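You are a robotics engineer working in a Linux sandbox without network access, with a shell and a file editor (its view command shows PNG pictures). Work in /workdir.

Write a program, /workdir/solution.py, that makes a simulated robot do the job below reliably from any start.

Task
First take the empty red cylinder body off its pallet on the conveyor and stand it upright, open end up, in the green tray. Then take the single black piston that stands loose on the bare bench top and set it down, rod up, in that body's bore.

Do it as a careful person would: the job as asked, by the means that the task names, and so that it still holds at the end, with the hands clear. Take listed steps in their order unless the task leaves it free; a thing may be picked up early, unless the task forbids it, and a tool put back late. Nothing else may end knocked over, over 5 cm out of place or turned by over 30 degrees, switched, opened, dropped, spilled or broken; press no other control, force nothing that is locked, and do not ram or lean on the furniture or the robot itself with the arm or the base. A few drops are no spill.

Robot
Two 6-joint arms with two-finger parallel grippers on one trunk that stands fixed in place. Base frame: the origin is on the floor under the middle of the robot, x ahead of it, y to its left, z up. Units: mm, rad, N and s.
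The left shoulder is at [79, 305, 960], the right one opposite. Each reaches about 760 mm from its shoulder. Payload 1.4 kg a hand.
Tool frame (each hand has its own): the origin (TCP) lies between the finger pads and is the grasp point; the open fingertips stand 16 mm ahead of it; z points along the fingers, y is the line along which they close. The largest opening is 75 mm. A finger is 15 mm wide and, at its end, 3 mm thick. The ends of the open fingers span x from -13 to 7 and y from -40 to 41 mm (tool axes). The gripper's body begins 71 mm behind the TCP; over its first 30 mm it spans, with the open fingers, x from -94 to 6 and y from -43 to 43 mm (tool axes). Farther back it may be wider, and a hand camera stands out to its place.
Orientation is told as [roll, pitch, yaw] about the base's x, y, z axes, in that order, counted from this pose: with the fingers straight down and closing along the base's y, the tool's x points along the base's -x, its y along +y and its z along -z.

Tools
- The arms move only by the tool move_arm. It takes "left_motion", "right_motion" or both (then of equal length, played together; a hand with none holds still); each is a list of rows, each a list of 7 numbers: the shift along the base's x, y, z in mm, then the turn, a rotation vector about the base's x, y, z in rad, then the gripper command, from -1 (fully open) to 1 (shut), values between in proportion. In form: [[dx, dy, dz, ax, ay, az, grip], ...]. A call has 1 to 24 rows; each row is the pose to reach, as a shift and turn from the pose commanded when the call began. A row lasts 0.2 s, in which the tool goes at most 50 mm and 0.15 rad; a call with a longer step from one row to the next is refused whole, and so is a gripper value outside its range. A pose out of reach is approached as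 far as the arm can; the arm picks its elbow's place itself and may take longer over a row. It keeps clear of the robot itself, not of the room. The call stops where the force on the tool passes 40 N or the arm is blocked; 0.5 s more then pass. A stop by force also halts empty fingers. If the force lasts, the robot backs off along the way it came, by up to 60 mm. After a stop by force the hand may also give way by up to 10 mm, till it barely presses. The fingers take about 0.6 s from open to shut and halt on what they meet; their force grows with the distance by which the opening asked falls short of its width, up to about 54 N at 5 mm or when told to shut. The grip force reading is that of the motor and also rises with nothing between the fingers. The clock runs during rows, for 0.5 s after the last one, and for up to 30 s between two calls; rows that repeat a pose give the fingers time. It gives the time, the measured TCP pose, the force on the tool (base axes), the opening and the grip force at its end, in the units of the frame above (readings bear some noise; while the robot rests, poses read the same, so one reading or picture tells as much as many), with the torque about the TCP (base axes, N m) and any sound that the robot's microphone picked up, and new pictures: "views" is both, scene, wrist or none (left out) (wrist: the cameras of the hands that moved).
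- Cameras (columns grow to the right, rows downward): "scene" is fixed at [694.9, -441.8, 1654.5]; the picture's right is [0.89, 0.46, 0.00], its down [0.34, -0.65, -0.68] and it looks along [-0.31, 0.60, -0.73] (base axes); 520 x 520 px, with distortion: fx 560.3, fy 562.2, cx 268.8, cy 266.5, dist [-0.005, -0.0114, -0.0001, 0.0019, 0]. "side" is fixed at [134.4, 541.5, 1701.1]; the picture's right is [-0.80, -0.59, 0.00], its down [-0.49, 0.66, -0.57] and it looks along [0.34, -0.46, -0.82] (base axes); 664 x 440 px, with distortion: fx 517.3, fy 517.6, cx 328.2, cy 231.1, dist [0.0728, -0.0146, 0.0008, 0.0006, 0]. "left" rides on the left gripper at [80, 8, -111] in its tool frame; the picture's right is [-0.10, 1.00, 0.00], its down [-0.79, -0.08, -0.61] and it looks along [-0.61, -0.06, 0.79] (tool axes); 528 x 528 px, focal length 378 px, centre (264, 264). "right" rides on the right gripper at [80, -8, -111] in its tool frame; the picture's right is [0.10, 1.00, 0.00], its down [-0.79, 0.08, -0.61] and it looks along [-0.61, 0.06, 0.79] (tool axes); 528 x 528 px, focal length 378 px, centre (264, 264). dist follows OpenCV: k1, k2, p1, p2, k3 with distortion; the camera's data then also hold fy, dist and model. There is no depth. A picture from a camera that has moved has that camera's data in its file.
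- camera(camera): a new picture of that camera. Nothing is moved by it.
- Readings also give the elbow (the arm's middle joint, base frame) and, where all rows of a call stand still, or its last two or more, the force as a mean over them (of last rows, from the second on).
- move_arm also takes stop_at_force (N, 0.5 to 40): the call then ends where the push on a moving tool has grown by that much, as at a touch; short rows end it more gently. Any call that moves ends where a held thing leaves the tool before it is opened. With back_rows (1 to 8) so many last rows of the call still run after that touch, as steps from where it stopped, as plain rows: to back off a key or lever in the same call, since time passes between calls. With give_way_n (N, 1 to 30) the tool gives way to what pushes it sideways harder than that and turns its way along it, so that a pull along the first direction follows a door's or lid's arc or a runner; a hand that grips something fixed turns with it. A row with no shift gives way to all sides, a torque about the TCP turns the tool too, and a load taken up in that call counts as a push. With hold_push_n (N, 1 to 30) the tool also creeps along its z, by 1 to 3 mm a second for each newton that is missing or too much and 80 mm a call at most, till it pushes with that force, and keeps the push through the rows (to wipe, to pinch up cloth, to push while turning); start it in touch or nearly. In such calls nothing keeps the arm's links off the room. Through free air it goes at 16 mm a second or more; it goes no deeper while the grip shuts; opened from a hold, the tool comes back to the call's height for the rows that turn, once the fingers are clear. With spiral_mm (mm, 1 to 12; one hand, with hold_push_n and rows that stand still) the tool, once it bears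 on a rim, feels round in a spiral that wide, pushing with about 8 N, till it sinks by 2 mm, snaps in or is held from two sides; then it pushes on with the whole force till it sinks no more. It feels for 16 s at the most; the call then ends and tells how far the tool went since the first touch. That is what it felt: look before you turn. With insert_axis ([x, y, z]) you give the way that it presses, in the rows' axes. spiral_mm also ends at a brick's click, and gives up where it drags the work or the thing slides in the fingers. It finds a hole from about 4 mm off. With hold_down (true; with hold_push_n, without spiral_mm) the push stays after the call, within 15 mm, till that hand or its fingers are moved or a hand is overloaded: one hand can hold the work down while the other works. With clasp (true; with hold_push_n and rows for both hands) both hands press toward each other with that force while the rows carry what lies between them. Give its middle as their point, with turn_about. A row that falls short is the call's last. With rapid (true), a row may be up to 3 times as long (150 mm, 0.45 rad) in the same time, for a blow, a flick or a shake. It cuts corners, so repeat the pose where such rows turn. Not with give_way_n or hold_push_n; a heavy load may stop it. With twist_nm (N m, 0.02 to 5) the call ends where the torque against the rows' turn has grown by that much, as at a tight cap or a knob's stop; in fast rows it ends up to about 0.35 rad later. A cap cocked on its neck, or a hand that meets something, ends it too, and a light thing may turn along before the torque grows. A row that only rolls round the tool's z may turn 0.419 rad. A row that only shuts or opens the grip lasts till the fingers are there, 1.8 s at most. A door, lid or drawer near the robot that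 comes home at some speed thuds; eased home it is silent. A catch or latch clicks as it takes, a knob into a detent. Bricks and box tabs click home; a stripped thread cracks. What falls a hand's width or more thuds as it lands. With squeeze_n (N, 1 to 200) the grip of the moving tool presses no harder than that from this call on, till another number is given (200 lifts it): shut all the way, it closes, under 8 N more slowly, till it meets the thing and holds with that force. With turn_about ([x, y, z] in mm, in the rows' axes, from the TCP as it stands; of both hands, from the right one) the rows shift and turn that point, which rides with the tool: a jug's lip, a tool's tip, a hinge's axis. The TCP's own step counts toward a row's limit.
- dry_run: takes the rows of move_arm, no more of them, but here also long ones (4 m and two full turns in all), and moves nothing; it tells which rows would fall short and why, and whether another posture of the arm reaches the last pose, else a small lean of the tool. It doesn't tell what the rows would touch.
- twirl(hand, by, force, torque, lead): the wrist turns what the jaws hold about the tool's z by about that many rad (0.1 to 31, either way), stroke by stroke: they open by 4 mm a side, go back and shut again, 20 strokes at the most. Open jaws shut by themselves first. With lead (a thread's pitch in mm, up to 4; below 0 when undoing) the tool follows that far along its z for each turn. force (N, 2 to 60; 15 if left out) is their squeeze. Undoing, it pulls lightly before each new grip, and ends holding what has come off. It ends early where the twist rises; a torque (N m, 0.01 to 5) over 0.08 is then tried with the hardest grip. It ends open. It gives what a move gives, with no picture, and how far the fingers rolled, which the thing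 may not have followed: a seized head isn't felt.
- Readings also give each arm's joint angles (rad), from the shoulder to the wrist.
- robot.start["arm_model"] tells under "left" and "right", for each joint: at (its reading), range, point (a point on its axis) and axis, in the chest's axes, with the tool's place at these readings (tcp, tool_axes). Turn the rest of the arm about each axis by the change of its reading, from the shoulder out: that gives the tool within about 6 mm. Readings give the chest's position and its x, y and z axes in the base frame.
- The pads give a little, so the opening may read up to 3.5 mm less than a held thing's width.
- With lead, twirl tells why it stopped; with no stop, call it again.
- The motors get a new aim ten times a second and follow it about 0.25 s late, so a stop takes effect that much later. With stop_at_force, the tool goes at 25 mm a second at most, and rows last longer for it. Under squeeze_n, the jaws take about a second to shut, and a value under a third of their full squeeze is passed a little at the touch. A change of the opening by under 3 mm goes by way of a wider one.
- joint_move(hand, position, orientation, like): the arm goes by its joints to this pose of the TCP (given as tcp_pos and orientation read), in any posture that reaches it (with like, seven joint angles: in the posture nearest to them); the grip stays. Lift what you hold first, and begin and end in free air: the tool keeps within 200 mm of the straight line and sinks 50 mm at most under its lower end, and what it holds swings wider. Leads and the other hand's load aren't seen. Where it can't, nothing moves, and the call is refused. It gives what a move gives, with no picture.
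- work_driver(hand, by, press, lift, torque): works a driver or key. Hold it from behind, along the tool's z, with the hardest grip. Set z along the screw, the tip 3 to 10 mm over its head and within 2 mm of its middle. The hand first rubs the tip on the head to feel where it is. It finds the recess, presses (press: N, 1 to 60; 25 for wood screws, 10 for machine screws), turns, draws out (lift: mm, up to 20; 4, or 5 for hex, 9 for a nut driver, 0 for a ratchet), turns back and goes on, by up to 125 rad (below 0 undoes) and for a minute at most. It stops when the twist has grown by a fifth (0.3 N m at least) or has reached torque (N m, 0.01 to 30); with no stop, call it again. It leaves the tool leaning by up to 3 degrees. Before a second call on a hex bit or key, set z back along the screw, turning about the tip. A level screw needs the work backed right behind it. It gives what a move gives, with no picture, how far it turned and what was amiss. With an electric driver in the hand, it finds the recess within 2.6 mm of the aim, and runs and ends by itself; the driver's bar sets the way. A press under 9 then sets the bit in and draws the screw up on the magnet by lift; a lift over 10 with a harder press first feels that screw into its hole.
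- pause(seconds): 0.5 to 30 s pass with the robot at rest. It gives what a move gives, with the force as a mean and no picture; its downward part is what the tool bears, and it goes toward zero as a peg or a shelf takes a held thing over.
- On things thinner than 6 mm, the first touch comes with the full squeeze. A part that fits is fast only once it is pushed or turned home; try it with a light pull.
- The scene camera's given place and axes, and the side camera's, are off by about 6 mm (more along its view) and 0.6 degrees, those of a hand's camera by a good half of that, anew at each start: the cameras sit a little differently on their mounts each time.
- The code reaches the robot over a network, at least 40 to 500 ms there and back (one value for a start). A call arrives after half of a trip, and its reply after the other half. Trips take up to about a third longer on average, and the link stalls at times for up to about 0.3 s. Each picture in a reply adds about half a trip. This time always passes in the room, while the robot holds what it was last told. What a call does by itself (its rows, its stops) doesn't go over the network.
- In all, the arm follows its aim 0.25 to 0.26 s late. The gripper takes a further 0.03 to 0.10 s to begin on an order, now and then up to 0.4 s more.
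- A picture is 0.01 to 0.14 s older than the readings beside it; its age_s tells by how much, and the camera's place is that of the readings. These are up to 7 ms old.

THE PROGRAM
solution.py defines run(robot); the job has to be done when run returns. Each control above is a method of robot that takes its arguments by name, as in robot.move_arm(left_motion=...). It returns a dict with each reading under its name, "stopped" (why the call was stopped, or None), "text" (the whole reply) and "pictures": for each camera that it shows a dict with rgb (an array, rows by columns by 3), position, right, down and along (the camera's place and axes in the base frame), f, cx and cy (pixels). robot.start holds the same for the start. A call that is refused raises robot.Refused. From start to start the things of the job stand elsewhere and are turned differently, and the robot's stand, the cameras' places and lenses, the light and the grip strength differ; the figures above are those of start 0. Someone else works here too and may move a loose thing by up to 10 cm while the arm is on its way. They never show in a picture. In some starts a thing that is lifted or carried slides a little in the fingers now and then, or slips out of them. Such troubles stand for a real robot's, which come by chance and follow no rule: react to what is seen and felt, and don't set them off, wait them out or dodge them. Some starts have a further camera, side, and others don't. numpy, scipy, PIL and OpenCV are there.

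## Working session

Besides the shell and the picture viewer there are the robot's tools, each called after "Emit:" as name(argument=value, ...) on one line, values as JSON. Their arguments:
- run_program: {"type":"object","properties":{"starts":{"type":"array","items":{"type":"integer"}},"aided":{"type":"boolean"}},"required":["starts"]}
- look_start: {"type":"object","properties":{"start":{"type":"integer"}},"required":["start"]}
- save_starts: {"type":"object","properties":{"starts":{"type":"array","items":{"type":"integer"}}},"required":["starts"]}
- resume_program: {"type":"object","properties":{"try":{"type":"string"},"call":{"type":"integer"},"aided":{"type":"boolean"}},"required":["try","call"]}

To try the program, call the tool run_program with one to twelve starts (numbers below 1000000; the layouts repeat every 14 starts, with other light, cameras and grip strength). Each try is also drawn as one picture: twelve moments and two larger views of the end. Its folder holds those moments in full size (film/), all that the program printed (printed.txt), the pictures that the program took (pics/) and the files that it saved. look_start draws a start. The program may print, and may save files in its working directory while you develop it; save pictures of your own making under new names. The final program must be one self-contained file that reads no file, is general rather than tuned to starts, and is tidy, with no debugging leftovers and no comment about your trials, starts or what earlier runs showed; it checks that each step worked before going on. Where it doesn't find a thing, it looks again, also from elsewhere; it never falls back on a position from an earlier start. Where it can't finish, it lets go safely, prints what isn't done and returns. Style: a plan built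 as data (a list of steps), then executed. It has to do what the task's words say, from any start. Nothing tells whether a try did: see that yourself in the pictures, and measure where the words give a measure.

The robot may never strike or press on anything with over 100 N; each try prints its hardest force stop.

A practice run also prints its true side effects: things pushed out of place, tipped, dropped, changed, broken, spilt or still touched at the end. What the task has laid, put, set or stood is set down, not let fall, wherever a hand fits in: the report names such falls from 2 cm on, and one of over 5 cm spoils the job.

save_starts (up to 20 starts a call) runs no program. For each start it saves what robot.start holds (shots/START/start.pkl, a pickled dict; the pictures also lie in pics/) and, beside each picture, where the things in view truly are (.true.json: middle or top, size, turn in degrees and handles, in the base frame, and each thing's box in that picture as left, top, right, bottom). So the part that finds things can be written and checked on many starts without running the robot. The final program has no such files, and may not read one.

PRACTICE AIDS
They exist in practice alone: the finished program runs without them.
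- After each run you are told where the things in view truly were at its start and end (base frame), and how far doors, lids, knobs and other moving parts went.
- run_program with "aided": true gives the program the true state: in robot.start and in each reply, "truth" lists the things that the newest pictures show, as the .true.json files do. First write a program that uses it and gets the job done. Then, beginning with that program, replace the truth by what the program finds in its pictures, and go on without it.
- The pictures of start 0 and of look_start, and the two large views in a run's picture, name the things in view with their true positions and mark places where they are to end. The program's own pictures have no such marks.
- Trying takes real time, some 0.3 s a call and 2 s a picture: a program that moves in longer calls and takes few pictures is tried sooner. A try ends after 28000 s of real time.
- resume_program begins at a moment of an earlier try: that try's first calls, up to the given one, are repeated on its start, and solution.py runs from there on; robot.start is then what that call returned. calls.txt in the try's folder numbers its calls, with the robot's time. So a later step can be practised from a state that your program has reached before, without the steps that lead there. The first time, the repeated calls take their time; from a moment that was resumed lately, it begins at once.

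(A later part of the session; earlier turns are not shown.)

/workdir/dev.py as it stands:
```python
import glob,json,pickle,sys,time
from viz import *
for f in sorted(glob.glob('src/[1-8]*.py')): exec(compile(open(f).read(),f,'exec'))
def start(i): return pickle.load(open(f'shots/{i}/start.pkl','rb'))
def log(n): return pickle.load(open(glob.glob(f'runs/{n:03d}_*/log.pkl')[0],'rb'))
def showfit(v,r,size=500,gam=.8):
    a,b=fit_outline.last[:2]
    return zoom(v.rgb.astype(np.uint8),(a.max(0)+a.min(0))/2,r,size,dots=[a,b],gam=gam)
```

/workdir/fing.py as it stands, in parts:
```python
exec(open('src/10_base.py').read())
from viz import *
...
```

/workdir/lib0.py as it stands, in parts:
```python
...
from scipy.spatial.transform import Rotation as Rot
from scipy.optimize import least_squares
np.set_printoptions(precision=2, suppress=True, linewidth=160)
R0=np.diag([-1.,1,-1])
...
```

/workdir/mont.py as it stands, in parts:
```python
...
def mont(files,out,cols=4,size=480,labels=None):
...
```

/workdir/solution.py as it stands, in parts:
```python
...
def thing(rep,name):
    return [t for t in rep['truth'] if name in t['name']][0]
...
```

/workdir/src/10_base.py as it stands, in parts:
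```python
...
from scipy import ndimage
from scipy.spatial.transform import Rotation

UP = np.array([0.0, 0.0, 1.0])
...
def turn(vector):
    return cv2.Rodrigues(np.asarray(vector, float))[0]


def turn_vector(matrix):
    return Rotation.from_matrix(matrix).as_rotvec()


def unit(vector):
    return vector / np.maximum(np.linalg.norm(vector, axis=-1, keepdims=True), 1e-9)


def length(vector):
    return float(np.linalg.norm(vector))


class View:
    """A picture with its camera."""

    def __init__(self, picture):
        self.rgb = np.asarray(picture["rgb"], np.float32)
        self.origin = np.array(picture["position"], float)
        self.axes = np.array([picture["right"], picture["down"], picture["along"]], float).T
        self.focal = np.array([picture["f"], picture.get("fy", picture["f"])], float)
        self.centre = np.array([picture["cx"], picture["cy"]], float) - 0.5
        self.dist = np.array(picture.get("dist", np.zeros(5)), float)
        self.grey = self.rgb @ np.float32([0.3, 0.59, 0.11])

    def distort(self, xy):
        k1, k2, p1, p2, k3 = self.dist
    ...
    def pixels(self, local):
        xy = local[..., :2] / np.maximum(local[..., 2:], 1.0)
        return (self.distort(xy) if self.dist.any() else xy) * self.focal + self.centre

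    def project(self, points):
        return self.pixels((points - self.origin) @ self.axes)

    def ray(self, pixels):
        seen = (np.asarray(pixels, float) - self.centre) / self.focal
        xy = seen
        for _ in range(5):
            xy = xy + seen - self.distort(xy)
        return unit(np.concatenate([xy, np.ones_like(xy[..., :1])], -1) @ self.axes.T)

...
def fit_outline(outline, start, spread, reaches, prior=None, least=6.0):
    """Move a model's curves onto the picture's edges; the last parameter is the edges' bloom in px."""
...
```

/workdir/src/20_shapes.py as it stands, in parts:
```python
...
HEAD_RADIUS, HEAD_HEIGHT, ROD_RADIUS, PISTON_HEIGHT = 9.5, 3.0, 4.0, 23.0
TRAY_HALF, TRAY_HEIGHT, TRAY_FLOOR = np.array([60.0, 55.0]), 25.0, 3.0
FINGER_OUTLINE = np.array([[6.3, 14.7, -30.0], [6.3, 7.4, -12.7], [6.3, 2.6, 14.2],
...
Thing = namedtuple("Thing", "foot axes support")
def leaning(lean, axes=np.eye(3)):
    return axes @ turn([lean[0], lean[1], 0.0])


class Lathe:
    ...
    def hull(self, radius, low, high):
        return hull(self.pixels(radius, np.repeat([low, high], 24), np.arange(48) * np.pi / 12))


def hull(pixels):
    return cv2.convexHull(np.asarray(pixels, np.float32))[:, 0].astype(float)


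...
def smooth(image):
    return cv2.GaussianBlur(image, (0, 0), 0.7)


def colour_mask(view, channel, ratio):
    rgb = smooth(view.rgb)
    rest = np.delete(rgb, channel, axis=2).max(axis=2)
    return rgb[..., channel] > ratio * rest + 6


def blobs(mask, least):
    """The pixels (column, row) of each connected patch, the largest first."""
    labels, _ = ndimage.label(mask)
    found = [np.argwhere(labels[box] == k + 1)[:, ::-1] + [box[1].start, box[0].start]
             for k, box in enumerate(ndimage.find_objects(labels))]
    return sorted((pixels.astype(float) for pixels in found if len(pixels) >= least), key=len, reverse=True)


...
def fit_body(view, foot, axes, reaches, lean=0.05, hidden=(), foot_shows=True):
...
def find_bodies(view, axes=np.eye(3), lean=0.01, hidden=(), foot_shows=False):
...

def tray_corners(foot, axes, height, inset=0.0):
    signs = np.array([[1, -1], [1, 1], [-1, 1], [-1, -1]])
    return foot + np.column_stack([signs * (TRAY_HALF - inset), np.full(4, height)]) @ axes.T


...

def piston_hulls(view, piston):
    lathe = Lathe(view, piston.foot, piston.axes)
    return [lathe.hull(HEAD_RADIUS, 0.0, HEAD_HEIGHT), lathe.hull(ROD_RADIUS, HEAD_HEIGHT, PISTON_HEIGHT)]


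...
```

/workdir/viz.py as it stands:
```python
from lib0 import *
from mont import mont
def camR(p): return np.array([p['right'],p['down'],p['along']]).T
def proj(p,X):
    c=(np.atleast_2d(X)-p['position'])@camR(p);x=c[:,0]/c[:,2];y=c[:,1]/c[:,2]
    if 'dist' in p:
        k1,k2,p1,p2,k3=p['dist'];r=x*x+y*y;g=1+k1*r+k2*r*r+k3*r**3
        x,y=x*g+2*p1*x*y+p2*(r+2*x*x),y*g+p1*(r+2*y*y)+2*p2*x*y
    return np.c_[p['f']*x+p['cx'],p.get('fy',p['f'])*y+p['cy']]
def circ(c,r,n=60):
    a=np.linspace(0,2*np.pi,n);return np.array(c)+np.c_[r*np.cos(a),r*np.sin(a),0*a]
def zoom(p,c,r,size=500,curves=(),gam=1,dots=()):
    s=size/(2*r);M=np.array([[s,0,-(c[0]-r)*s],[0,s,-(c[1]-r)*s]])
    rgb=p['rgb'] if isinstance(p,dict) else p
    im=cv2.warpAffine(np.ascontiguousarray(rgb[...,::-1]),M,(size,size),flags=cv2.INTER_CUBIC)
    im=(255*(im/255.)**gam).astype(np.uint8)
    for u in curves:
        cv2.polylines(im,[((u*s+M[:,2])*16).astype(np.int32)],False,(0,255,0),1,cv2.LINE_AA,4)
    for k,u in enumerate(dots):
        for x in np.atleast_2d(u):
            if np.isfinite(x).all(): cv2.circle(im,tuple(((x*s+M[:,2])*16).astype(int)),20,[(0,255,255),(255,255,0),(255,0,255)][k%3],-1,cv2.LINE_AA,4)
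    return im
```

View /workdir/v/a.png

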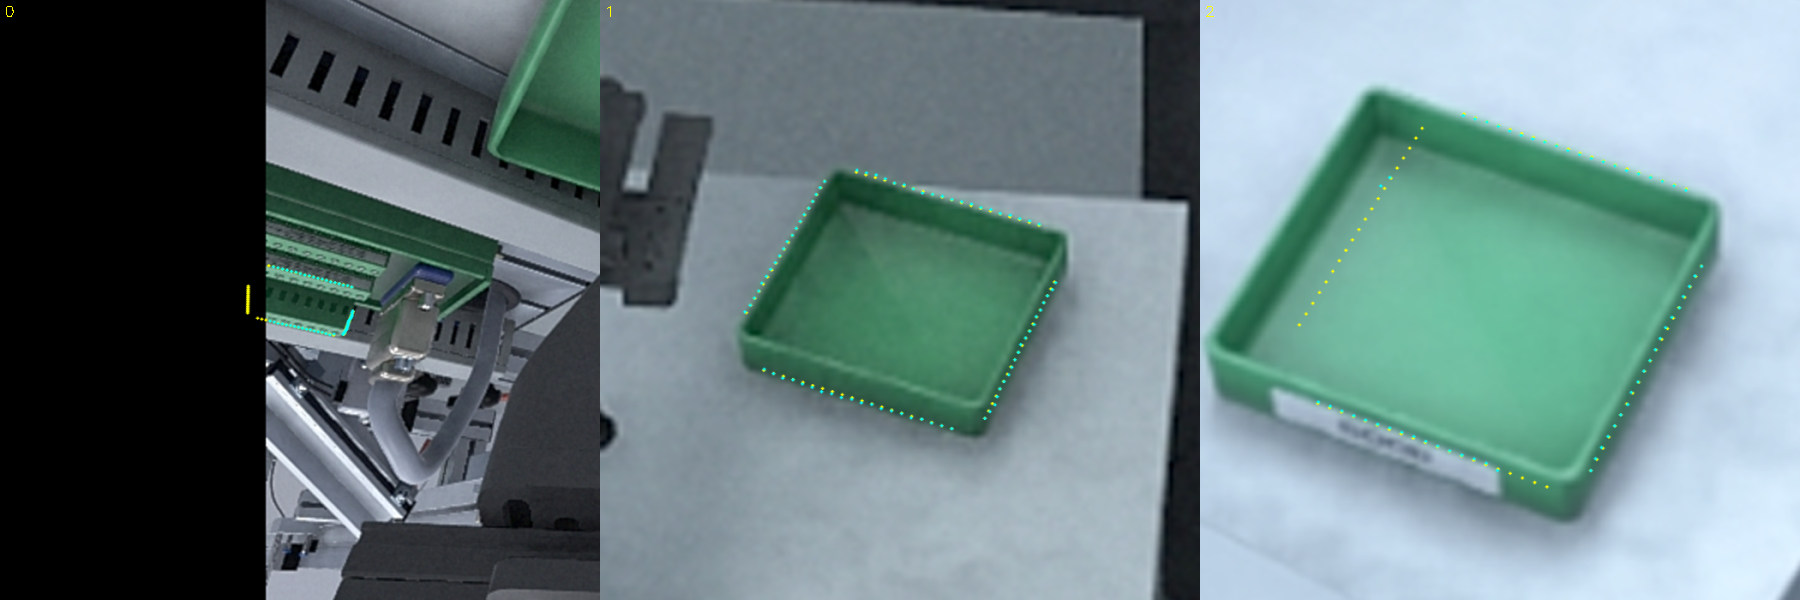

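```bash
cd /workdir && python3 - <<'E'
s=open('src/20_shapes.py').read()
a=s.index('def tray_corners');b=s.index('def piston_hulls')
s=s[:a]+'''def tray_points(foot, axes):
    angle = (np.arange(24) + 0.5) * np.pi / 12
    way = np.column_stack([np.cos(angle), np.sin(angle)])
    rings = [np.column_stack([np.sign(way) * (TRAY_HALF - TRAY_CORNER - inset) + TRAY_CORNER * way, np.full(24, height)])
             for height, inset in ((TRAY_HEIGHT, 0.0), (0.0, TRAY_TAPER))]
    return foot + np.vstack(rings) @ axes.T


def fit_tray(view, pixels, axes, lean):
    """Match the tray's convex outline to a green patch, which may be partly covered."""
    angle = np.arange(48) * np.pi / 24
    ways = np.stack([np.cos(angle), np.sin(angle)])
    border = hull(pixels)
    area = cv2.contourArea(np.float32(border))
    extent = (border @ ways).max(axis=0)
    slack = np.sqrt(area) / 100

    def misfit(x):
        shape = view.project(tray_points(x[:3], leaning(x[4:], axes) @ turn(UP * x[3])))
        over = ((shape @ ways).max(axis=0) - extent) / slack
        return np.append(np.where(over > 0, np.sqrt(np.log1p(over ** 2)), over), x[4:] / lean)

    foot = view.origin + view.ray(border.mean(axis=0)) * view.focal[0] * np.sqrt(3.6 * TRAY_HALF.prod() / area)
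    fits = [least_squares(misfit, np.append(foot - UP * TRAY_HEIGHT / 2, [yaw, 0, 0]), x_scale=[10, 10, 10, 0.1, 0.1, 0.1],
                          max_nfev=20) for yaw in np.arange(4) * np.pi / 4]
    best = min(fits, key=lambda fit: fit.cost)
    x = best.x
    return Thing(x[:3], leaning(x[4:], axes) @ turn(UP * x[3]), min(len(pixels) / area, 1.0) / (1 + best.cost / 150))


def find_trays(view, axes=np.eye(3), lean=0.005):
    rgb = smooth(view.rgb)
    green = rgb[..., 1] - (rgb[..., 0] + rgb[..., 2]) / 2
    mask = colour_mask(view, 1, 1.05) & (green > 0.45 * cv2.dilate(green, np.ones((7, 7), np.uint8)))
    patches = blobs(mask, 600)[:4]
    found = [fit_tray(view, pixels, axes, lean) for pixels in patches if len(pixels) > 0.2 * len(patches[0])]
    return sorted(found, key=lambda tray: -tray.support)


'''+s[b:]
s=s.replace("TRAY_HALF, TRAY_HEIGHT, TRAY_FLOOR = np.array([60.0, 55.0]), 25.0, 3.0","TRAY_HALF, TRAY_HEIGHT, TRAY_FLOOR, TRAY_CORNER, TRAY_TAPER = np.array([60.0, 55.0]), 25.0, 3.0, 6.0, 3.0")
open('src/20_shapes.py','w').write(s)
s=open('src/10_base.py').read().replace("from scipy.spatial","from scipy.optimize import least_squares\nfrom scipy.spatial")
open('src/10_base.py','w').write(s)
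E
cat > a5.py <<'E'
from dev import *
import dev
v=View(log(3)[9]['rep']['pictures']['right'])
for c in (4,6,8):
  for tp in (1,2,3,4):
    dev.TRAY_CORNER=c;dev.TRAY_TAPER=tp
    t=find_trays(v,lean=.05)[0];print(c,tp,t.foot,np.degrees(t.axes[:2,2]),round(t.support,4))
E
python3 a5.py;  python3 t_scene.py > o.txt; tail -2 o.txt;  grep " t " o.txt | head -22
```

```text
4 1 [487.75  53.27 789.4 ] [-5.46  5.32] 0.8691
4 2 [487.01  52.54 789.5 ] [-5.91  4.93] 0.8595
4 3 [488.3   48.91 791.65] [0.16 0.9 ] 0.9154
4 4 [487.63  48.15 791.76] [-0.01  0.28] 0.9048
6 1 [487.    52.51 790.42] [-5.44  5.38] 0.8824
6 2 [486.34  51.82 790.43] [-5.94  4.92] 0.8754
6 3 [487.47  48.18 792.65] [0.15 1.04] 0.9282
6 4 [486.83  47.4  792.73] [0.   0.39] 0.9189
8 1 [486.22  51.72 791.46] [-5.44  5.42] 0.8896
8 2 [485.62  51.06 791.41] [-5.95  4.91] 0.8854
8 3 [486.61  47.41 793.66] [0.15 1.17] 0.9343
8 4 [486.    46.61 793.74] [0.03 0.5 ] 0.9263
t [0.   0.6  0.91] [0.38 0.63 0.71] [ -4.6   -5.98 -12.04] [23.85 19.95 37.61]
p [0.   0.86 0.98] [0.63 0.82 0.92] [-0.1  -1.48 -0.46] [7.67 7.72 0.19]
0 scene t 0.73 0.58 [  9. -14.  43.] True [696. 287. 541.]
2 side t 0.63 0.50 [-17.  38.  63.] True [ 790. -187.  655.]
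5 side t 0.64 0.35 [13. 53. 46.] True [ 736. -510.  493.]
6 scene t 0.93 0.62 [ -3. -31. -49.] True [ 826. -667.  471.]
7 side t 0.63 0.00 [55. 31. 74.] True 
9 scene t 0.60 0.00 [39. 54. 53.] True 
9 side t 0.62 0.61 [ 36. -35.  70.] True [671. 270. 640.]
13 side t 0.86 0.63 [-37.  -4. -29.] True [ 171. -237.  188.]
14 side t 0.64 0.46 [43. -2. 78.] True [619. 138. 592.]
20 scene t 0.91 0.56 [ 18. -29. -35.] True [1037. -331.  387.]
21 scene t 0.60 0.59 [-27. -38.  84.] True [1362.   -2.  265.]
21 side t 0.60 0.54 [-46.  49. 100.] True [1030.  -32.  331.]
23 scene t 0.58 0.00 [60. 52. 98.] True 
25 side t 0.66 0.68 [45.  9. 32.] True [ 220. -478.  142.]
29 side t 0.63 0.00 [ 75. -14.  75.] True 
30 scene t 0.64 0.54 [-13.  25.  69.] True [ 788. -689.  630.]
33 side t 0.57 0.49 [102. -40. 146.] True [642. -65. 487.]
35 side t 0.55 0.31 [-3. 32. 35.] True [ 975. -171.  774.]
36 side t 0.53 0.00 [28. -7. 29.] True 
44 scene t 0.65 0.00 [16. 52. 64.] True 
44 side t 0.63 0.45 [69. -6. 50.] True [548. -74. 638.]
46 side t 0.80 0.47 [-21.  56. -51.] True [656. 310. 484.]
```

```bash
cd /workdir && cat > a5.py <<'E'
from dev import *
ims=[]
for i,c in((21,'side'),(23,'scene'),(33,'side'),(6,'scene'),(46,'side'),(57,'side')):
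    v=View(start(i)['pictures'][c]);t=find_trays(v)
    T={o['name']:o for o in json.load(open(f'shots/{i}/pics/000_{c}.true.json'))['things']}
    rgb = smooth(v.rgb)
    green = rgb[..., 1] - (rgb[..., 0] + rgb[..., 2]) / 2
    mask = colour_mask(v, 1, 1.05) & (green > 0.45 * cv2.dilate(green, np.ones((7, 7), np.uint8)))
    cs=[k[:,0].astype(float) for k in cv2.findContours(mask.astype(np.uint8),cv2.RETR_LIST,cv2.CHAIN_APPROX_NONE)[0]]
    ims.append(zoom(v.rgb.astype(np.uint8),v.project(np.array(T['parts tray']['centre'])),70 if i!=57 else 300,400,curves=cs))
mont(ims,'v/a.png',3,400)
print({k:v for k,v in start(57)['pictures']['side'].items() if k!='rgb'})
E
python3 a5.py
```

```text
{'position': array([ 335.2,  599.4, 1606.8]), 'right': array([-0.99, -0.17,  0.  ]), 'down': array([-0.11,  0.62, -0.77]), 'along': array([ 0.13, -0.76, -0.63]), 'f': 606.4, 'cx': 328.2, 'cy': 231.1, 'fy': 606.8, 'dist': array([ 0.07, -0.01,  0.  ,  0.  ,  0.  ]), 'model': 'radial', 'age_s': 0.092}
```

View /workdir/v/a.png

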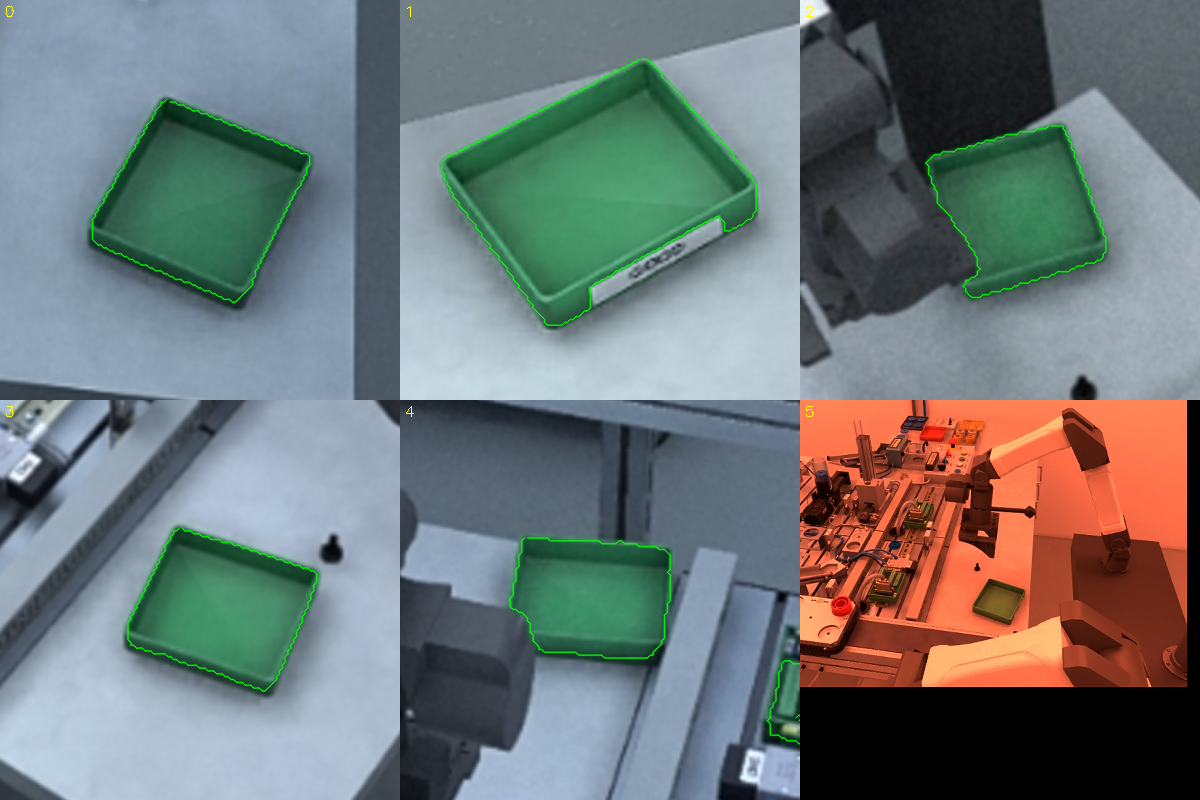

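```bash
cd /workdir && cat > a5.py <<'E'
from dev import *
rows=[];names=[]
for i in range(60):
    for c,p in start(i)['pictures'].items():
        a=p['rgb'].astype(np.float32);s=smooth(a)+1
        rows.append([np.median(s[...,0]/s[...,1]),np.median(s[...,2]/s[...,1]),np.median(a),(a.max(2)>253).mean(),np.median(np.abs(a-smooth(a)))*1.5]);names.append((i,c))
rows=np.array(rows)
for k,n in enumerate(['r/g','b/g','med','sat','noise']):
    o=np.argsort(rows[:,k]);print(n,np.median(rows[:,k]).round(2),[(names[j],float(rows[j,k].round(2))) for j in list(o[:3])+list(o[-4:])])
for n in (2,3):
  for e in log(n):
    for c,p in e['rep'].get('pictures',{}).items():
        if c in('left','right'): print(c[0],p['rgb'][470:520,150:380].mean((0,1)).round(),end=' ')
E
python3 a5.py
```

```text
r/g 0.9 [((54, 'scene'), 0.8), ((55, 'left'), 0.82), ((25, 'side'), 0.82), ((8, 'right'), 0.96), ((32, 'right'), 0.96), ((18, 'scene'), 0.99), ((57, 'side'), 2.29)]
b/g 1.1 [((57, 'side'), 0.65), ((22, 'scene'), 1.04), ((35, 'right'), 1.05), ((59, 'side'), 1.18), ((25, 'side'), 1.18), ((18, 'right'), 1.18), ((54, 'scene'), 1.19)]
med 101.0 [((24, 'left'), 70.0), ((42, 'right'), 72.0), ((50, 'side'), 74.0), ((54, 'right'), 172.0), ((40, 'right'), 190.0), ((32, 'right'), 194.0), ((25, 'right'), 218.0)]
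sat 0.0 [((0, 'left'), 0.0), ((2, 'left'), 0.0), ((3, 'right'), 0.0), ((54, 'side'), 0.17), ((40, 'right'), 0.25), ((57, 'side'), 0.39), ((25, 'right'), 0.5)]
noise 0.92 [((25, 'right'), 0.45), ((11, 'right'), 0.46), ((32, 'right'), 0.48), ((32, 'scene'), 1.81), ((52, 'side'), 1.82), ((13, 'scene'), 1.95), ((2, 'side'), 2.13)]
r [37. 39. 43.] l [47. 51. 58.] l [32. 35. 41.] l [31. 34. 40.] l [28. 30. 35.] r [42. 43. 47.] r [41. 43. 47.] r [38. 40. 44.] r [43. 44. 48.] r [37. 39. 42.] r [42. 44. 48.] r [40. 42. 45.] r [37. 39. 43.] l [47. 51. 58.] l [35. 38. 44.] l [24. 27. 31.] r [45. 47. 51.] 
```

```bash
cd /workdir && python3 - <<'E'
s=open('src/20_shapes.py').read()
a=s.index('    def misfit(x):');b=s.index('def find_trays')
s=s[:a]+'''    def misfit(x, covered):
        shape = view.project(tray_points(x[:3], leaning(x[4:], axes) @ turn(UP * x[3])))
        over = ((shape @ ways).max(axis=0) - extent) / slack
        if covered:
            over = np.where(over > 0, np.sqrt(np.log1p(over ** 2)), over)
        return np.append(over, x[4:] / lean)

    foot = view.origin + view.ray(border.mean(axis=0)) * view.focal[0] * np.sqrt(4 * TRAY_HALF.prod() / area)
    fits = []
    for yaw in np.arange(4) * np.pi / 4:
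        x = np.append(foot - UP * TRAY_HEIGHT / 2, [yaw, 0, 0])
        for covered in (False, True):
            fit = least_squares(misfit, x, args=(covered,), x_scale=[10, 10, 10, 0.1, 0.1, 0.1], ftol=1e-4, max_nfev=30)
            x = fit.x
        fits.append(fit)
    best = min(fits, key=lambda fit: fit.cost)
    x = best.x
    return Thing(x[:3], leaning(x[4:], axes) @ turn(UP * x[3]), min(len(pixels) / area, 1.0) / (1 + best.cost / 100))


'''+s[b:]
s=s.replace("extent = (border @ ways).max(axis=0)","extent = (border @ ways).max(axis=0) + 0.4")
s=s.replace("25.0, 3.0, 6.0, 3.0","25.0, 3.0, 7.0, 3.0")
open('src/20_shapes.py','w').write(s)
s=open('src/10_base.py').read()
s=s.replace('''class View:
    """A picture with its camera."""

    def __init__(self, picture):
        self.rgb = np.asarray(picture["rgb"], np.float32)
''','''def white_gains(picture):
    """The gains that make the room's greys grey."""
    rgb = cv2.blur(np.asarray(picture["rgb"], np.float32), (3, 3)).reshape(-1, 3) + 1
    usable = rgb[rgb.max(axis=1) <= max(245, np.percentile(rgb.max(axis=1), 10))]
    return np.median(usable[:, 1:2] / usable, axis=0)


class View:
    """A white-balanced picture with its camera."""

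    def __init__(self, picture, gains=None):
        raw = np.asarray(picture["rgb"], np.float32)
        gains = white_gains(picture) if gains is None else gains  # DEV
        rgb = raw * np.float32(gains)
        self.rgb = np.where(raw > 245, np.maximum(rgb, np.median(rgb, axis=2, keepdims=True)), rgb)
''')
open('src/10_base.py','w').write(s)
E
python3 t_scene.py > o.txt; tail -3 o.txt;  for k in b t p; do grep " $k " o.txt | head -8; done
```

```text
b [0.73 0.78 0.9 ] [0.   0.62 0.68] [-0.12 -0.97  5.49] [7.97 9.41 9.73]
t [0.63 0.8  0.93] [0.37 0.53 0.63] [3.61 2.   9.3 ] [7.85 7.46 7.58]
p [0.   0.86 0.98] [0.63 0.82 0.92] [-0.1  -1.48 -0.46] [7.67 7.72 0.19]
33 side b 0.75 0.00 [ 29. -19.  41.] True 
39 side b 0.80 0.00 [ 17. -60.  54.] True 
46 side b 0.85 0.00 [ -5. -39.  23.] True 
0 scene p 0.87 0.66 [-1.  0. -0.] True [-532.  946.  790.]
0 side p 0.89 0.77 [ 3.  4. -0.] True [1606.   56.  790.]
6 scene p 0.96 0.92 [-19.  -2.  -0.] True [ 650. -913.  790.]
14 scene p 0.89 0.70 [ 18. -14.  -1.] True [1278. -482.  790.]
14 side p 0.86 0.69 [-1. -5. -0.] True [-260. -489.  790.]
28 side p 0.86 0.82 [-11.   3.  -0.] True [1551. -676.  790.]
31 side p 0.00 0.48 [0. 0. 0.] True [-271.  757.  790.]
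42 scene p 0.85 0.00 [ -8. -11.  -0.] True [143. -67. 790.]
```

```bash
cd /workdir && cat > src/30_hand.py <<'E'


class Setback(Exception):
    """A step did not work out."""


JOINTS = [0, 1, 3, 4, 5, 6]
ELBOW = 2
FRICTION_LAG = np.array([0.004, 0.011, 0.009, 0.006, 0.005, 0.007])
FULL_GAP = 75.0
MAX_ROWS = 24


class Chain:
    """An arm's kinematics, from the model that the robot gives."""

    def __init__(self, model, chest):
        self.at, self.range, self.points, self.axes = (np.array(model[key], float)[JOINTS]
                                                       for key in ("at", "range", "point", "axis"))
        self.points = self.points + chest
        self.axes = unit(self.axes)
        self.tcp = np.array(model["tcp"]) + chest
        self.tool = turn(turn_vector(np.array(model["tool_axes"]).T))

    def forward(self, angles):
        rotation, shift, points, axes = np.eye(3), np.zeros(3), [], []
        for point, axis, change in zip(self.points, self.axes, angles - self.at):
            points.append(rotation @ point + shift)
            axes.append(rotation @ axis)
            rotation = rotation @ turn(axis * change)
            shift = points[-1] - rotation @ point
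        tcp = rotation @ self.tcp + shift
        return tcp, rotation @ self.tool, np.hstack([np.cross(axes, tcp - np.array(points)), axes]).T

    def inverse(self, tcp, rotation, angles):
        """The joint angles for a pose, or None where it is out of reach."""
        weight = np.array([1, 1, 1, 200, 200, 200.0])
        for _ in range(25):
            now, now_rotation, slope = self.forward(angles)
            miss = np.append(tcp - now, turn_vector(rotation @ now_rotation.T)) * weight
            if length(miss) < 0.01:
                return angles
            slope = slope * weight[:, None]
            step = np.linalg.solve(slope.T @ slope + 4 * np.eye(6), slope.T @ miss)
            angles = np.clip(angles + step / max(1.0, 2 * np.abs(step).max()), *(self.range + [0.04, -0.04]).T)
            angles[ELBOW] = max(angles[ELBOW], 0.33)
        return None


class Hand:
    """One arm, with what the pictures have taught about its camera, its lean and its friction."""

    def __init__(self, cell, side):
        self.cell, self.side = cell, side
        start = cell.robot.start
        self.chain = Chain(start["arm_model"][side], np.array(start["chest position"], float))
        self.skew, self.skew_doubt = np.zeros(3), np.eye(3) * 0.05 ** 2
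        self.lag = {1: FRICTION_LAG.copy(), -1: -FRICTION_LAG}
        self.opening = FULL_GAP
        self.read(start)
        self.aim = self.angles
        self.picture = start["pictures"][side]
        given = View(self.picture, np.ones(3))
        self.eye = (given.origin - self.tcp) @ self.rotation
        self.eye_axes = turn(turn_vector(self.rotation.T @ given.axes))
        self.calibrated = False

    def read(self, reply):
        """Blend the coarse joint readings with the finer tool reading."""
        angles = np.array(reply[self.side + "_joint angles"], float)[JOINTS]
        read = Rotation.from_euler("xyz", reply[self.side + "_orientation"]).as_matrix() @ FINGERS_DOWN
        tcp, rotation, slope = self.chain.forward(angles)
        weight = np.array([0.008, 0.008, 0.008, 1, 1, 1])
        miss = np.append(reply[self.side + "_tcp_pos"] - tcp, turn_vector(read @ rotation.T)) * weight
        slope = slope * weight[:, None]
        self.angles = angles + np.linalg.solve(slope.T @ slope + np.eye(6), slope.T @ miss)
        self.tcp, self.read_rotation, _ = self.chain.forward(self.angles)
        self.gap = float(reply[self.side + "_finger_gap"])

    @property
    def rotation(self):
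        return self.read_rotation @ turn(self.skew)

    def place(self, local):
        return self.tcp + local @ self.rotation.T

    def to_local(self, thing):
        return thing._replace(foot=(thing.foot - self.tcp) @ self.rotation, axes=self.rotation.T @ thing.axes)

    def to_base(self, thing):
        return thing._replace(foot=self.place(thing.foot), axes=self.rotation @ thing.axes)

    def look(self):
        if self.picture is None:
            self.picture = self.cell.robot.camera(camera=self.side)["pictures"][self.side]
        view = self.cell.view(self.side, self.picture)
        if not self.calibrated and self.gap > 60:
            self.calibrate(view)
        view.origin, view.axes = self.place(self.eye), self.rotation @ self.eye_axes
        return view

    def calibrate(self, view):
        """Find how the camera sits on its mount from the outline of the open fingers."""
        bright = smooth(view.grey)
        edges = []
        for side in (-1, 1):
            corners = (FINGER_OUTLINE + [0, self.gap / 2, 0]) * [1, side, 1]
            edges += [np.linspace(a, b, count + 2)[1:-1][::side]
                      for a, b, count in zip(corners, corners[1:], (14, 14, 3, 5, 20))]
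        fit = fit_outline(lambda x: [Curve(view.pixels((edge - self.eye - x[:3]) @ self.eye_axes @ turn(x[3:])), bright)
                                     for edge in edges], np.zeros(6), [3, 3, 3, 0.006, 0.006, 0.006], [30, 25, 15, 8, 4, 2])
        note(self.side, "mount", fit.x, fit.support)  # DEV
        if fit.support > 0.7:
            self.eye, self.eye_axes, self.calibrated = self.eye + fit.x[:3], self.eye_axes @ turn(fit.x[3:]), True

    def level_by(self, thing, doubt):
        """Learn the hand's true lean from a thing that stands level, and give that thing anew."""
        local, slope = self.to_local(thing), self.rotation[:2]
        gain = self.skew_doubt @ slope.T @ np.linalg.inv(slope @ self.skew_doubt @ slope.T + np.eye(2) * doubt ** 2)
        self.skew = self.skew + gain @ np.cross(thing.axes[:, 2], UP)[:2]
        self.skew_doubt = (np.eye(3) - gain @ slope) @ self.skew_doubt
        note(self.side, "level", np.degrees(thing.axes[:2, 2]), "skew", np.degrees(self.skew), "foot", self.place(local.foot), thing.support)  # DEV
        return self.to_base(local)

    def finger_hulls(self, view):
        corners = np.vstack([FINGER_OUTLINE, [[6.3, 30, -60], [6.3, 0, -60], [-60, 0, -60]]]) + [0, self.gap / 2, 0]
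        parts = corners[1:6], corners[[0, 1, 5, 6, 7, 8]]
        return [hull(view.project(self.place(part * [1, side, 1]))) for side in (-1, 1) for part in parts]

    def outward(self, point):
        return unit((point - self.chain.points[0]) * [1, 1, 0])

    def pose(self, point, tilt, local):
        """The pose that brings a point of the tool to a place, with the fingers tilted outward."""
        outward = self.outward(point)
        rotation = turn(UP * np.arctan2(outward[1], outward[0])) @ turn([0, -tilt, 0]) @ FINGERS_DOWN
        return point - rotation @ local, rotation

    def solve(self, pose, angles):
        return self.chain.inverse(pose[0], pose[1] @ turn(-self.skew), angles)

    def least_tilt(self, point, local, tilt=0.0, bend=0.7):
        """The least tilt, from the given one on, that reaches a place with the elbow bent so far."""
        for tilt in np.arange(tilt, 1.5, 0.02):
            angles = self.solve(self.pose(point, tilt, local), self.chain.at)
            if angles is not None and angles[ELBOW] >= bend and angles[ELBOW + 1] < 1.42:
                return tilt
        raise Setback(f"a place is out of the {self.side} arm's reach")

    def reach(self, point, local, tilt=0.0, bend=0.7):
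        return self.pose(point, self.least_tilt(point, local, tilt, bend), local)

    @property
    def tilt(self):
        return float(np.arctan2(-self.rotation[2, 0], -self.rotation[2, 2]))

    def track(self, poses, stride):
        """Joint angles, row by row, along straight lines through the poses."""
        track, tcp, rotation = [self.angles], self.tcp, self.rotation
        for pose in poses:
            shift, swing = pose[0] - tcp, turn_vector(pose[1] @ rotation.T)
            end = self.solve(pose, track[-1])
            if end is None:
                raise Setback(f"a pose is out of the {self.side} arm's reach")
            count = int(max(length(shift), 330 * length(swing)) / stride) + 1
            for k in range(1, count + 1):
                angles = self.solve((tcp + shift * k / count, turn(swing * k / count) @ rotation), track[-1])
                track.append(track[-1] + (end - track[-1]) / (count + 1 - k) if angles is None else angles)
            tcp, rotation = pose
        return track

    def move(self, *poses, stride=25.0, opening=None, free=True):
        """Go through the poses, each joint led by its friction; free moves refine that lead."""
        self.opening = self.opening if opening is None else opening
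        track = self.track(poses, stride)
        lag, way, turning, aims = self.aim - self.angles, np.zeros(6), self.angles, []
        for angles in track[1:]:
            moving = (np.abs(angles - turning) > 0.0006) | (way * (angles - turning) > 0)
            way = np.where(moving, np.sign(angles - turning), way)
            turning = np.where(moving, angles, turning)
            lag = np.select([way > 0, way < 0], [self.lag[1], self.lag[-1]], lag)
            aims.append(angles + lag)
        self.skew_doubt = self.skew_doubt + np.eye(3) * (0.02 * length(track[-1] - track[0]) + 0.002) ** 2
        self.play(aims + aims[-1:])
        note(self.side, "move", poses[-1][0], "tilt %.0f" % np.degrees(self.tilt), "err", self.tcp - poses[-1][0], np.round(1000 * (self.aim - self.angles)), way, "gap", self.gap)  # DEV
        if free:
            for sign in (1, -1):
                felt = np.clip(self.aim - self.angles, (sign - 2) * FRICTION_LAG, (sign + 2) * FRICTION_LAG)
                self.lag[sign] = self.lag[sign] + 0.4 * (way == sign) * (felt - self.lag[sign])

    def grip(self, *openings, **options):
        self.opening = openings[-1]
        self.play([self.aim] * (len(openings) + 1), list(openings) + [self.opening], **options)

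    def play(self, aims, openings=None, **options):
        openings = openings or [self.opening] * len(aims)
        rows, last = [], self.aim
        for aim, opening in zip(aims, openings):
            (tcp, rotation, _), (last_tcp, last_rotation, _) = self.chain.forward(aim), self.chain.forward(last)
            count = int(max(length(tcp - last_tcp) / 46, length(turn_vector(rotation @ last_rotation.T)) / 0.14)) + 1
            rows += [(part, opening) for part in np.linspace(last, aim, count + 1)[1:]]
            last = aim
        for first in range(0, len(rows), MAX_ROWS):
            base_tcp, base_rotation, _ = self.chain.forward(self.aim)
            motion = []
            for aim, opening in rows[first:first + MAX_ROWS]:
                tcp, rotation, _ = self.chain.forward(aim)
                motion.append([*map(float, tcp - base_tcp), *map(float, turn_vector(rotation @ base_rotation.T)),
                               float(1 - 2 * opening / FULL_GAP)])
            reply = self.cell.robot.move_arm(**{self.side + "_motion": motion}, **options)
            self.picture, self.aim = None, aim
            self.read(reply)
            if reply["stopped"]:
                self.aim = self.angles
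                raise Setback(f"the {self.side} arm stopped: {reply['stopped']}")
E
cat > src/40_cell.py <<'E'


class Cell:
    def __init__(self, robot):
        self.robot = robot
        pictures = robot.start["pictures"]
        self.gains = {name: white_gains(picture) for name, picture in pictures.items()}
        self.fixed = [name for name in ("scene", "side") if name in pictures]
        self.left, self.right = Hand(self, "left"), Hand(self, "right")

    def view(self, name, picture=None):
        picture = picture or self.robot.camera(camera=name)["pictures"][name]
        return View(picture, self.gains[name])
E
cat > devtail.py <<'E'

import pickle
np.set_printoptions(precision=1, suppress=True, linewidth=200)
LOG=[]
def note(*a): print(len(LOG)-1,*[round(float(x),2) if isinstance(x,float) else x for x in a])
class Spy:
    def __init__(s,r): s.r=r;s.start=r.start;s.Refused=r.Refused;LOG.append(dict(rep=r.start));s.cell=None
    def __getattr__(s,n):
        def f(**k):
            rep=getattr(s.r,n)(**k)
            st={h.side:dict(tcp=h.tcp,rot=h.rotation,eye=h.eye,eye_axes=h.eye_axes,gap=h.gap,skew=h.skew) for h in (s.cell.left,s.cell.right)} if s.cell else None
            LOG.append(dict(name=n,k=k,rep=rep,state=st))
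            if rep['stopped']: note('STOP',rep['stopped'])
            for l in rep['text'].split('\n'):
                if 'sound' in l or 'hear' in l: note('SOUND',l)
            return rep
        return f
_init=Cell.__init__
def _i(self,robot): _init(self,robot);robot.cell=self
Cell.__init__=_i
_run=run
def run(robot):
    try: _run(Spy(robot))
    finally: pickle.dump(LOG,open('log.pkl','wb'))
E
cat > e4.py <<'E'

PINCH=np.array([0,0,7.])
def move_body(c):
    v=c.view('scene',c.robot.start['pictures']['scene'])
    body=find_bodies(v)[0];tray=find_trays(v)[0];note(body.foot,tray.foot)
    h=c.left;h.look();c.right.look()
    p=h.place(PINCH);p[2]=body.foot[2]+100
    h.move(h.reach(p,PINCH),h.reach(body.foot+UP*85-h.outward(body.foot)*70,PINCH,0.5))
    v=h.look();body=h.level_by(find_bodies(v,lean=0.06,hidden=h.finger_hulls(v))[0],0.01)
    for up,back in((45,25),(17,0),(17,0)):
        tilt=h.least_tilt(body.foot+UP*17,PINCH,0.6,0.55)
        h.move(h.reach(body.foot+UP*up-h.outward(body.foot)*back,PINCH,tilt,0.5),stride=10)
        v=h.look();body=h.level_by(fit_body(v,body.foot,np.eye(3),[16,8,4,2,2],0.03,h.finger_hulls(v),False),0.015)
    h.grip(50,44,0)
    note('gap',h.gap,h.to_local(body).foot)
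    held=h.to_local(body)
    p=h.place(PINCH)
    h.move(h.reach(p+UP*12,PINCH,h.tilt,0.36),stride=4)
    h.move(h.reach(p+UP*60-h.outward(p)*40,PINCH,h.tilt,0.5))
    def inhand(held):
        v=h.look();b=h.to_base(held);b=fit_body(v,b.foot,b.axes,[12,8,4,2,2],0.1,h.finger_hulls(v));held=h.to_local(b);note('held',held.foot,np.degrees(np.arcsin(held.axes[:2,2])),b.support);return held
    held=inhand(held)
    over=tray.foot-h.outward(tray.foot)*70;over[2]=p[2]+60
    h.move(h.reach(over,PINCH,0.45))
    over[2]=tray.foot[2]+125
    h.move(h.reach(over,PINCH,0.4))
    v=h.look();tray=h.level_by(find_trays(v,lean=0.03)[0],0.015);held=inhand(held)
    want=np.arctan2(-held.axes[0,2],-held.axes[2,2]);tilt=min(want,0.8)
    goal=tray.foot+UP*(TRAY_FLOOR+BODY_RADIUS*np.sin(abs(want-tilt)))
    h.move(h.reach(goal+UP*40,held.foot,tilt))
    h.look()
    h.move(h.reach(goal+UP*8,held.foot,tilt),stride=10)
    for d in range(0,30,4):
        h.move(h.reach(goal-UP*d,held.foot,tilt),stride=4,free=False)
        if h.place(held.foot)[2]-goal[2]+d>4: break
    h.look()
    h.grip(38,42,46,56)
    p=h.place(PINCH)
    h.move(h.reach(p+UP*50,PINCH,h.tilt),stride=12)
    v=h.look();body=h.level_by(find_bodies(v,lean=0.06,hidden=h.finger_hulls(v),foot_shows=True)[0],0.01)
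    over[2]=1050
    h.move(h.reach(over,PINCH,0.45),h.reach(np.array([330,330,1060.]),PINCH,0.45))
    return body,tray
def run(robot):
    c=Cell(robot)
    body,tray=move_body(c)
    h=c.right
    for up,tilt,back in((90,0,0),(50,0,0),(40,0,0),(40,.3,0),(40,.6,0),(50,.8,0),(50,0,-40)):
        h.move(h.reach(body.foot+UP*up-h.outward(body.foot)*back,PINCH,tilt))
        v=h.look();body=h.level_by(find_bodies(v,lean=0.06,hidden=h.finger_hulls(v),foot_shows=True)[0],0.01)
E
cat src/[1-4]*.py e4.py devtail.py > solution.py
```

```text
(no output)
```

Emit:
run_program(starts=[2], aided=true)

```text
start 2: the program ran to its end; ended at 51 s after 40 calls; force stops 0; side effects: none; picture: runs/007_start2/film.png
truly, at the start (base frame, mm): wide-bore cylinder body middle [681.0, 118.0, 972.0], turned 10.0 degrees; good tray top [417.0, -106.0, 793.0], turned 19.0 degrees; wide piston middle [469.0, -215.0, 801.0], turned 33.0 degrees; pallet body bore top [681.0, 118.0, 962.0], turned -90.0 degrees; parts tray middle [417.0, -106.0, 802.0], turned 19.0 degrees; fallen cylinder cap middle [716.0, -312.0, 795.0], turned -70.0 degrees
truly, at the end (base frame, mm): wide-bore cylinder body middle [422.0, -106.0, 806.0], turned -26.0 degrees; good tray top [417.0, -106.0, 793.0], turned 19.0 degrees; wide piston middle [469.0, -215.0, 801.0], turned 33.0 degrees; pallet body bore top [422.0, -106.0, 797.0], turned -126.0 degrees; parts tray middle [417.0, -106.0, 802.0], turned 19.0 degrees; fallen cylinder cap middle [716.0, -312.0, 795.0], turned -70.0 degrees; workpiece pallet middle [734.0, 150.0, 947.0], turned -90.0 degrees
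truly, parts that move: right clamp knob turns from 0 (shut) to 90 (open) degrees: 0 at the start, 0 to 0 on the way, 0 at the end
[ 1.8 -1.7  4.6] [-6.  8. 11. -8.  2. -7.] [-1.  1.  1. -1.  1. -1.] gap 38.8
15 left level [2.8 0.6] skew [-4.   0.7  0.4] foot [ 416.2 -107.7  796. ] 0.8
15 held [13.8 -0.2 15.9] [-50.2   0.1] 0.95
16 left move [ 415.1 -106.3  861.5] tilt 46 err [-1.1  1.   1.4] [-7. 14. -3. -6. -8. -6.] [-1.  1.  1. -1. -1. -1.] gap 38.8
18 left move [ 415.1 -106.3  829.5] tilt 46 err [ 1.5 -1.2  2.2] [-6.  9.  8. -7. -7.  4.] [-1.  1.  1. -1. -1.  1.] gap 38.8
19 left move [ 415.1 -106.3  821.5] tilt 47 err [ 2.  -1.3  3.1] [-5. 12.  5.  1. -7. -7.] [ 0.  1.  1. -1. -1. -1.] gap 38.8
20 left move [ 415.1 -106.3  817.5] tilt 47 err [ 0.9 -3.6  6.7] [-1. 19.  3.  4. -7. -4.] [ 1.  1.  1. -1. -1. -1.] gap 38.8
23 left move [ 415.3 -109.   871.4] tilt 46 err [-2.1  2.7 -7. ] [ -0. -16.  -7.   4.   2.   6.] [ 0. -1. -1.  1.  1.  1.] gap 56.4
24 left level [-1.3  0.8] skew [-4.   2.  -0.1] foot [ 418.7 -111.6  803. ] 0.8
26 left move [ 327.   329.7 1066.3] tilt 26 err [0.5 0.3 1.7] [-5. -6.  0.  6. -5. -2.] [-1. -1. -1.  1. -1. -1.] gap 56.4
27 right move [ 418.7 -111.6  900. ] tilt 0 err [ 0.2 -0.7  1. ] [ 5. 13. -9.  5.  5. -2.] [ 1.  1. -1.  1.  1. -1.] gap 75.0
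28 right level [ 0.7 -1.3] skew [ 1.5  0.  -0. ] foot [ 420.4 -104.5  797.7] 0.88
29 right move [ 420.4 -104.5  854.7] tilt -0 err [-1.1 -1.8 -0.3] [ 6. 19. -4. -0. -6. -3.] [ 1.  1.  1. -1. -1. -1.] gap 75.0
30 right level [-0.  -0.2] skew [1.6 0.1 0. ] foot [ 420.7 -102.7  794.4] 0.68
31 right move [ 420.7 -102.7  841.4] tilt -0 err [-1.2 -0.  -0.8] [ 5. 13.  2. -6. -3.  5.] [ 1.  1.  1. -1. -1.  1.] gap 75.0
32 right level [ 0.4 -0.1] skew [ 1.7 -0.   0. ] foot [ 420.5 -102.6  794.3] 0.67
33 right move [ 418.7 -103.6  841. ] tilt 17 err [ 0.1 -1.4 -0. ] [-1. -6. -4.  2. -4. -1.] [-1. -1.  1. -1. -1. -1.] gap 75.0
34 right level [-0.1 -0.2] skew [ 1.7  0.1 -0.1] foot [ 423.3 -103.6  795.5] 0.75
35 right move [ 419.8 -105.5  841.3] tilt 34 err [0.1 0.3 0.4] [-2. -9.  2. -4. -1.  4.] [-1. -1.  1. -1. -1.  1.] gap 75.0
36 right level [-0.3 -0.7] skew [ 1.8  0.5 -0.7] foot [ 423.2 -103.7  796.5] 0.76
37 right move [ 418.7 -106.1  851.4] tilt 46 err [1.7 0.4 0.9] [ -1. -12.  10.  -9.  -3.   5.] [-1. -1.  1. -1. -1.  1.] gap 75.0
38 right level [-0.3 -0.3] skew [ 1.8  0.8 -0.9] foot [ 423.6 -104.2  797.2] 0.74
39 right move [458.8 -85.2 854.2] tilt 0 err [-1.7  0.5 -0.3] [  2.  25. -31.  18.   4.   2.] [ 1.  1. -1.  1.  1.  1.] gap 75.0
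40 right level [-4.9 -7.5] skew [ 5.8  8.3 -0.2] foot [ 416.8 -107.5  802.1] 0.61
```

```bash
cd /workdir && head -22 runs/007_start2/printed.txt | cut -c1-110; cat > a6.py <<'E'
from dev import *
L=log(7);ims=[]
def hv(L,k):
    e=L[k];h=e['k']['camera'];v=View(e['rep']['pictures'][h],white_gains(L[0]['rep']['pictures'][h]));s=e['state'][h]
    v.origin=s['tcp']+s['rot']@s['eye'];v.axes=s['rot']@s['eye_axes'];v.s=s;return v
if __name__=='__main__':
  for k in (8,12,15,21):
    if L[k]['name']=='camera': ims.append(zoom(hv(L,k).rgb.clip(0,255).astype(np.uint8),(264,220),220,400,gam=.8))
  for k in (32,34,36,40):
    v=hv(L,k);b=find_bodies(v,lean=.06,foot_shows=True)[0];v.rgb=v.rgb.clip(0,255);ims.append(showfit(v,75,400))
  mont(ims,'v/a.png',4,400)
E
python3 a6.py
```

```text
0 [681.  114.  962.9] [ 424.4 -107.3  799.3]
0 left mount [-4.3  2.5 -0.4  0.  -0.  -0. ] 0.89
0 right mount [-1.9  1.2  8.9  0.  -0.   0. ] 0.97
1 left move [ 609.1  135.5 1052.6] tilt 48 err [ 2.7 -0.8  4.6] [ 4.  3. 15. -8. -4. -4.] [ 1.  1. -1. -1. -1.
2 left level [-1.7  2.6] skew [-1.3  2.4  1.5] foot [680.5 113.3 963. ] 0.7
3 left move [ 651.4  122.  1012.6] tilt 49 err [-1.8  0.3 -0.3] [-6. 14. -0. -9. -9.  6.] [-1.  1.  1. -1. -1.
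4 left level [-0.6 -0.2] skew [-1.3  2.5  1.3] foot [683.4 118.2 964.2] 0.7
5 left move [678.3 119.6 985.8] tilt 49 err [-0.3 -1.3  1.6] [-6. 10.  4.  3. -5. -5.] [-1.  1. -1.  1. -1. -1
6 left level [ 2.2 -0.5] skew [-1.3  1.7  1.4] foot [682.2 119.4 966.2] 0.84
7 left move [677.  120.9 987.7] tilt 51 err [ 1.  -1.1  2.4] [ -7. -26.  42. -28.   2.   5.] [-1. -1.  1. -1. 
8 left level [-0.3  0.1] skew [-1.3  1.8  1.4] foot [682.7 119.7 966.8] 0.8
9 gap 38.8 [14.1  0.1 16.2]
10 left move [ 679.2  120.6 1000. ] tilt 50 err [ 0.1  0.2 -1.9] [-6.  4.  8. -1. -6. -6.] [-1.  1. -1.  1. -1
11 left move [ 640.8  131.8 1048. ] tilt 49 err [-4.8  1.9 -2. ] [ -4.   1. -16.  -0.  -5.  -6.] [ 0. -1.  1. 
12 held [12.9 -0.2 17.1] [-50.4   0.7] 0.8
13 left move [ 375.7  -52.9 1049.8] tilt 25 err [-0.8 -1.8 -1.1] [ 1. -5. 21. -9. -4.  3.] [ 1.  1. -1.  1. -1
14 left move [375.9 -53.1 930.8] tilt 24 err [ 1.8 -1.7  4.6] [-6.  8. 11. -8.  2. -7.] [-1.  1.  1. -1.  1. -
15 left level [2.8 0.6] skew [-4.   0.7  0.4] foot [ 416.2 -107.7  796. ] 0.8
15 held [13.8 -0.2 15.9] [-50.2   0.1] 0.95
16 left move [ 415.1 -106.3  861.5] tilt 46 err [-1.1  1.   1.4] [-7. 14. -3. -6. -8. -6.] [-1.  1.  1. -1. -1
18 left move [ 415.1 -106.3  829.5] tilt 46 err [ 1.5 -1.2  2.2] [-6.  9.  8. -7. -7.  4.] [-1.  1.  1. -1. -1
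19 left move [ 415.1 -106.3  821.5] tilt 47 err [ 2.  -1.3  3.1] [-5. 12.  5.  1. -7. -7.] [ 0.  1.  1. -1. -1
```

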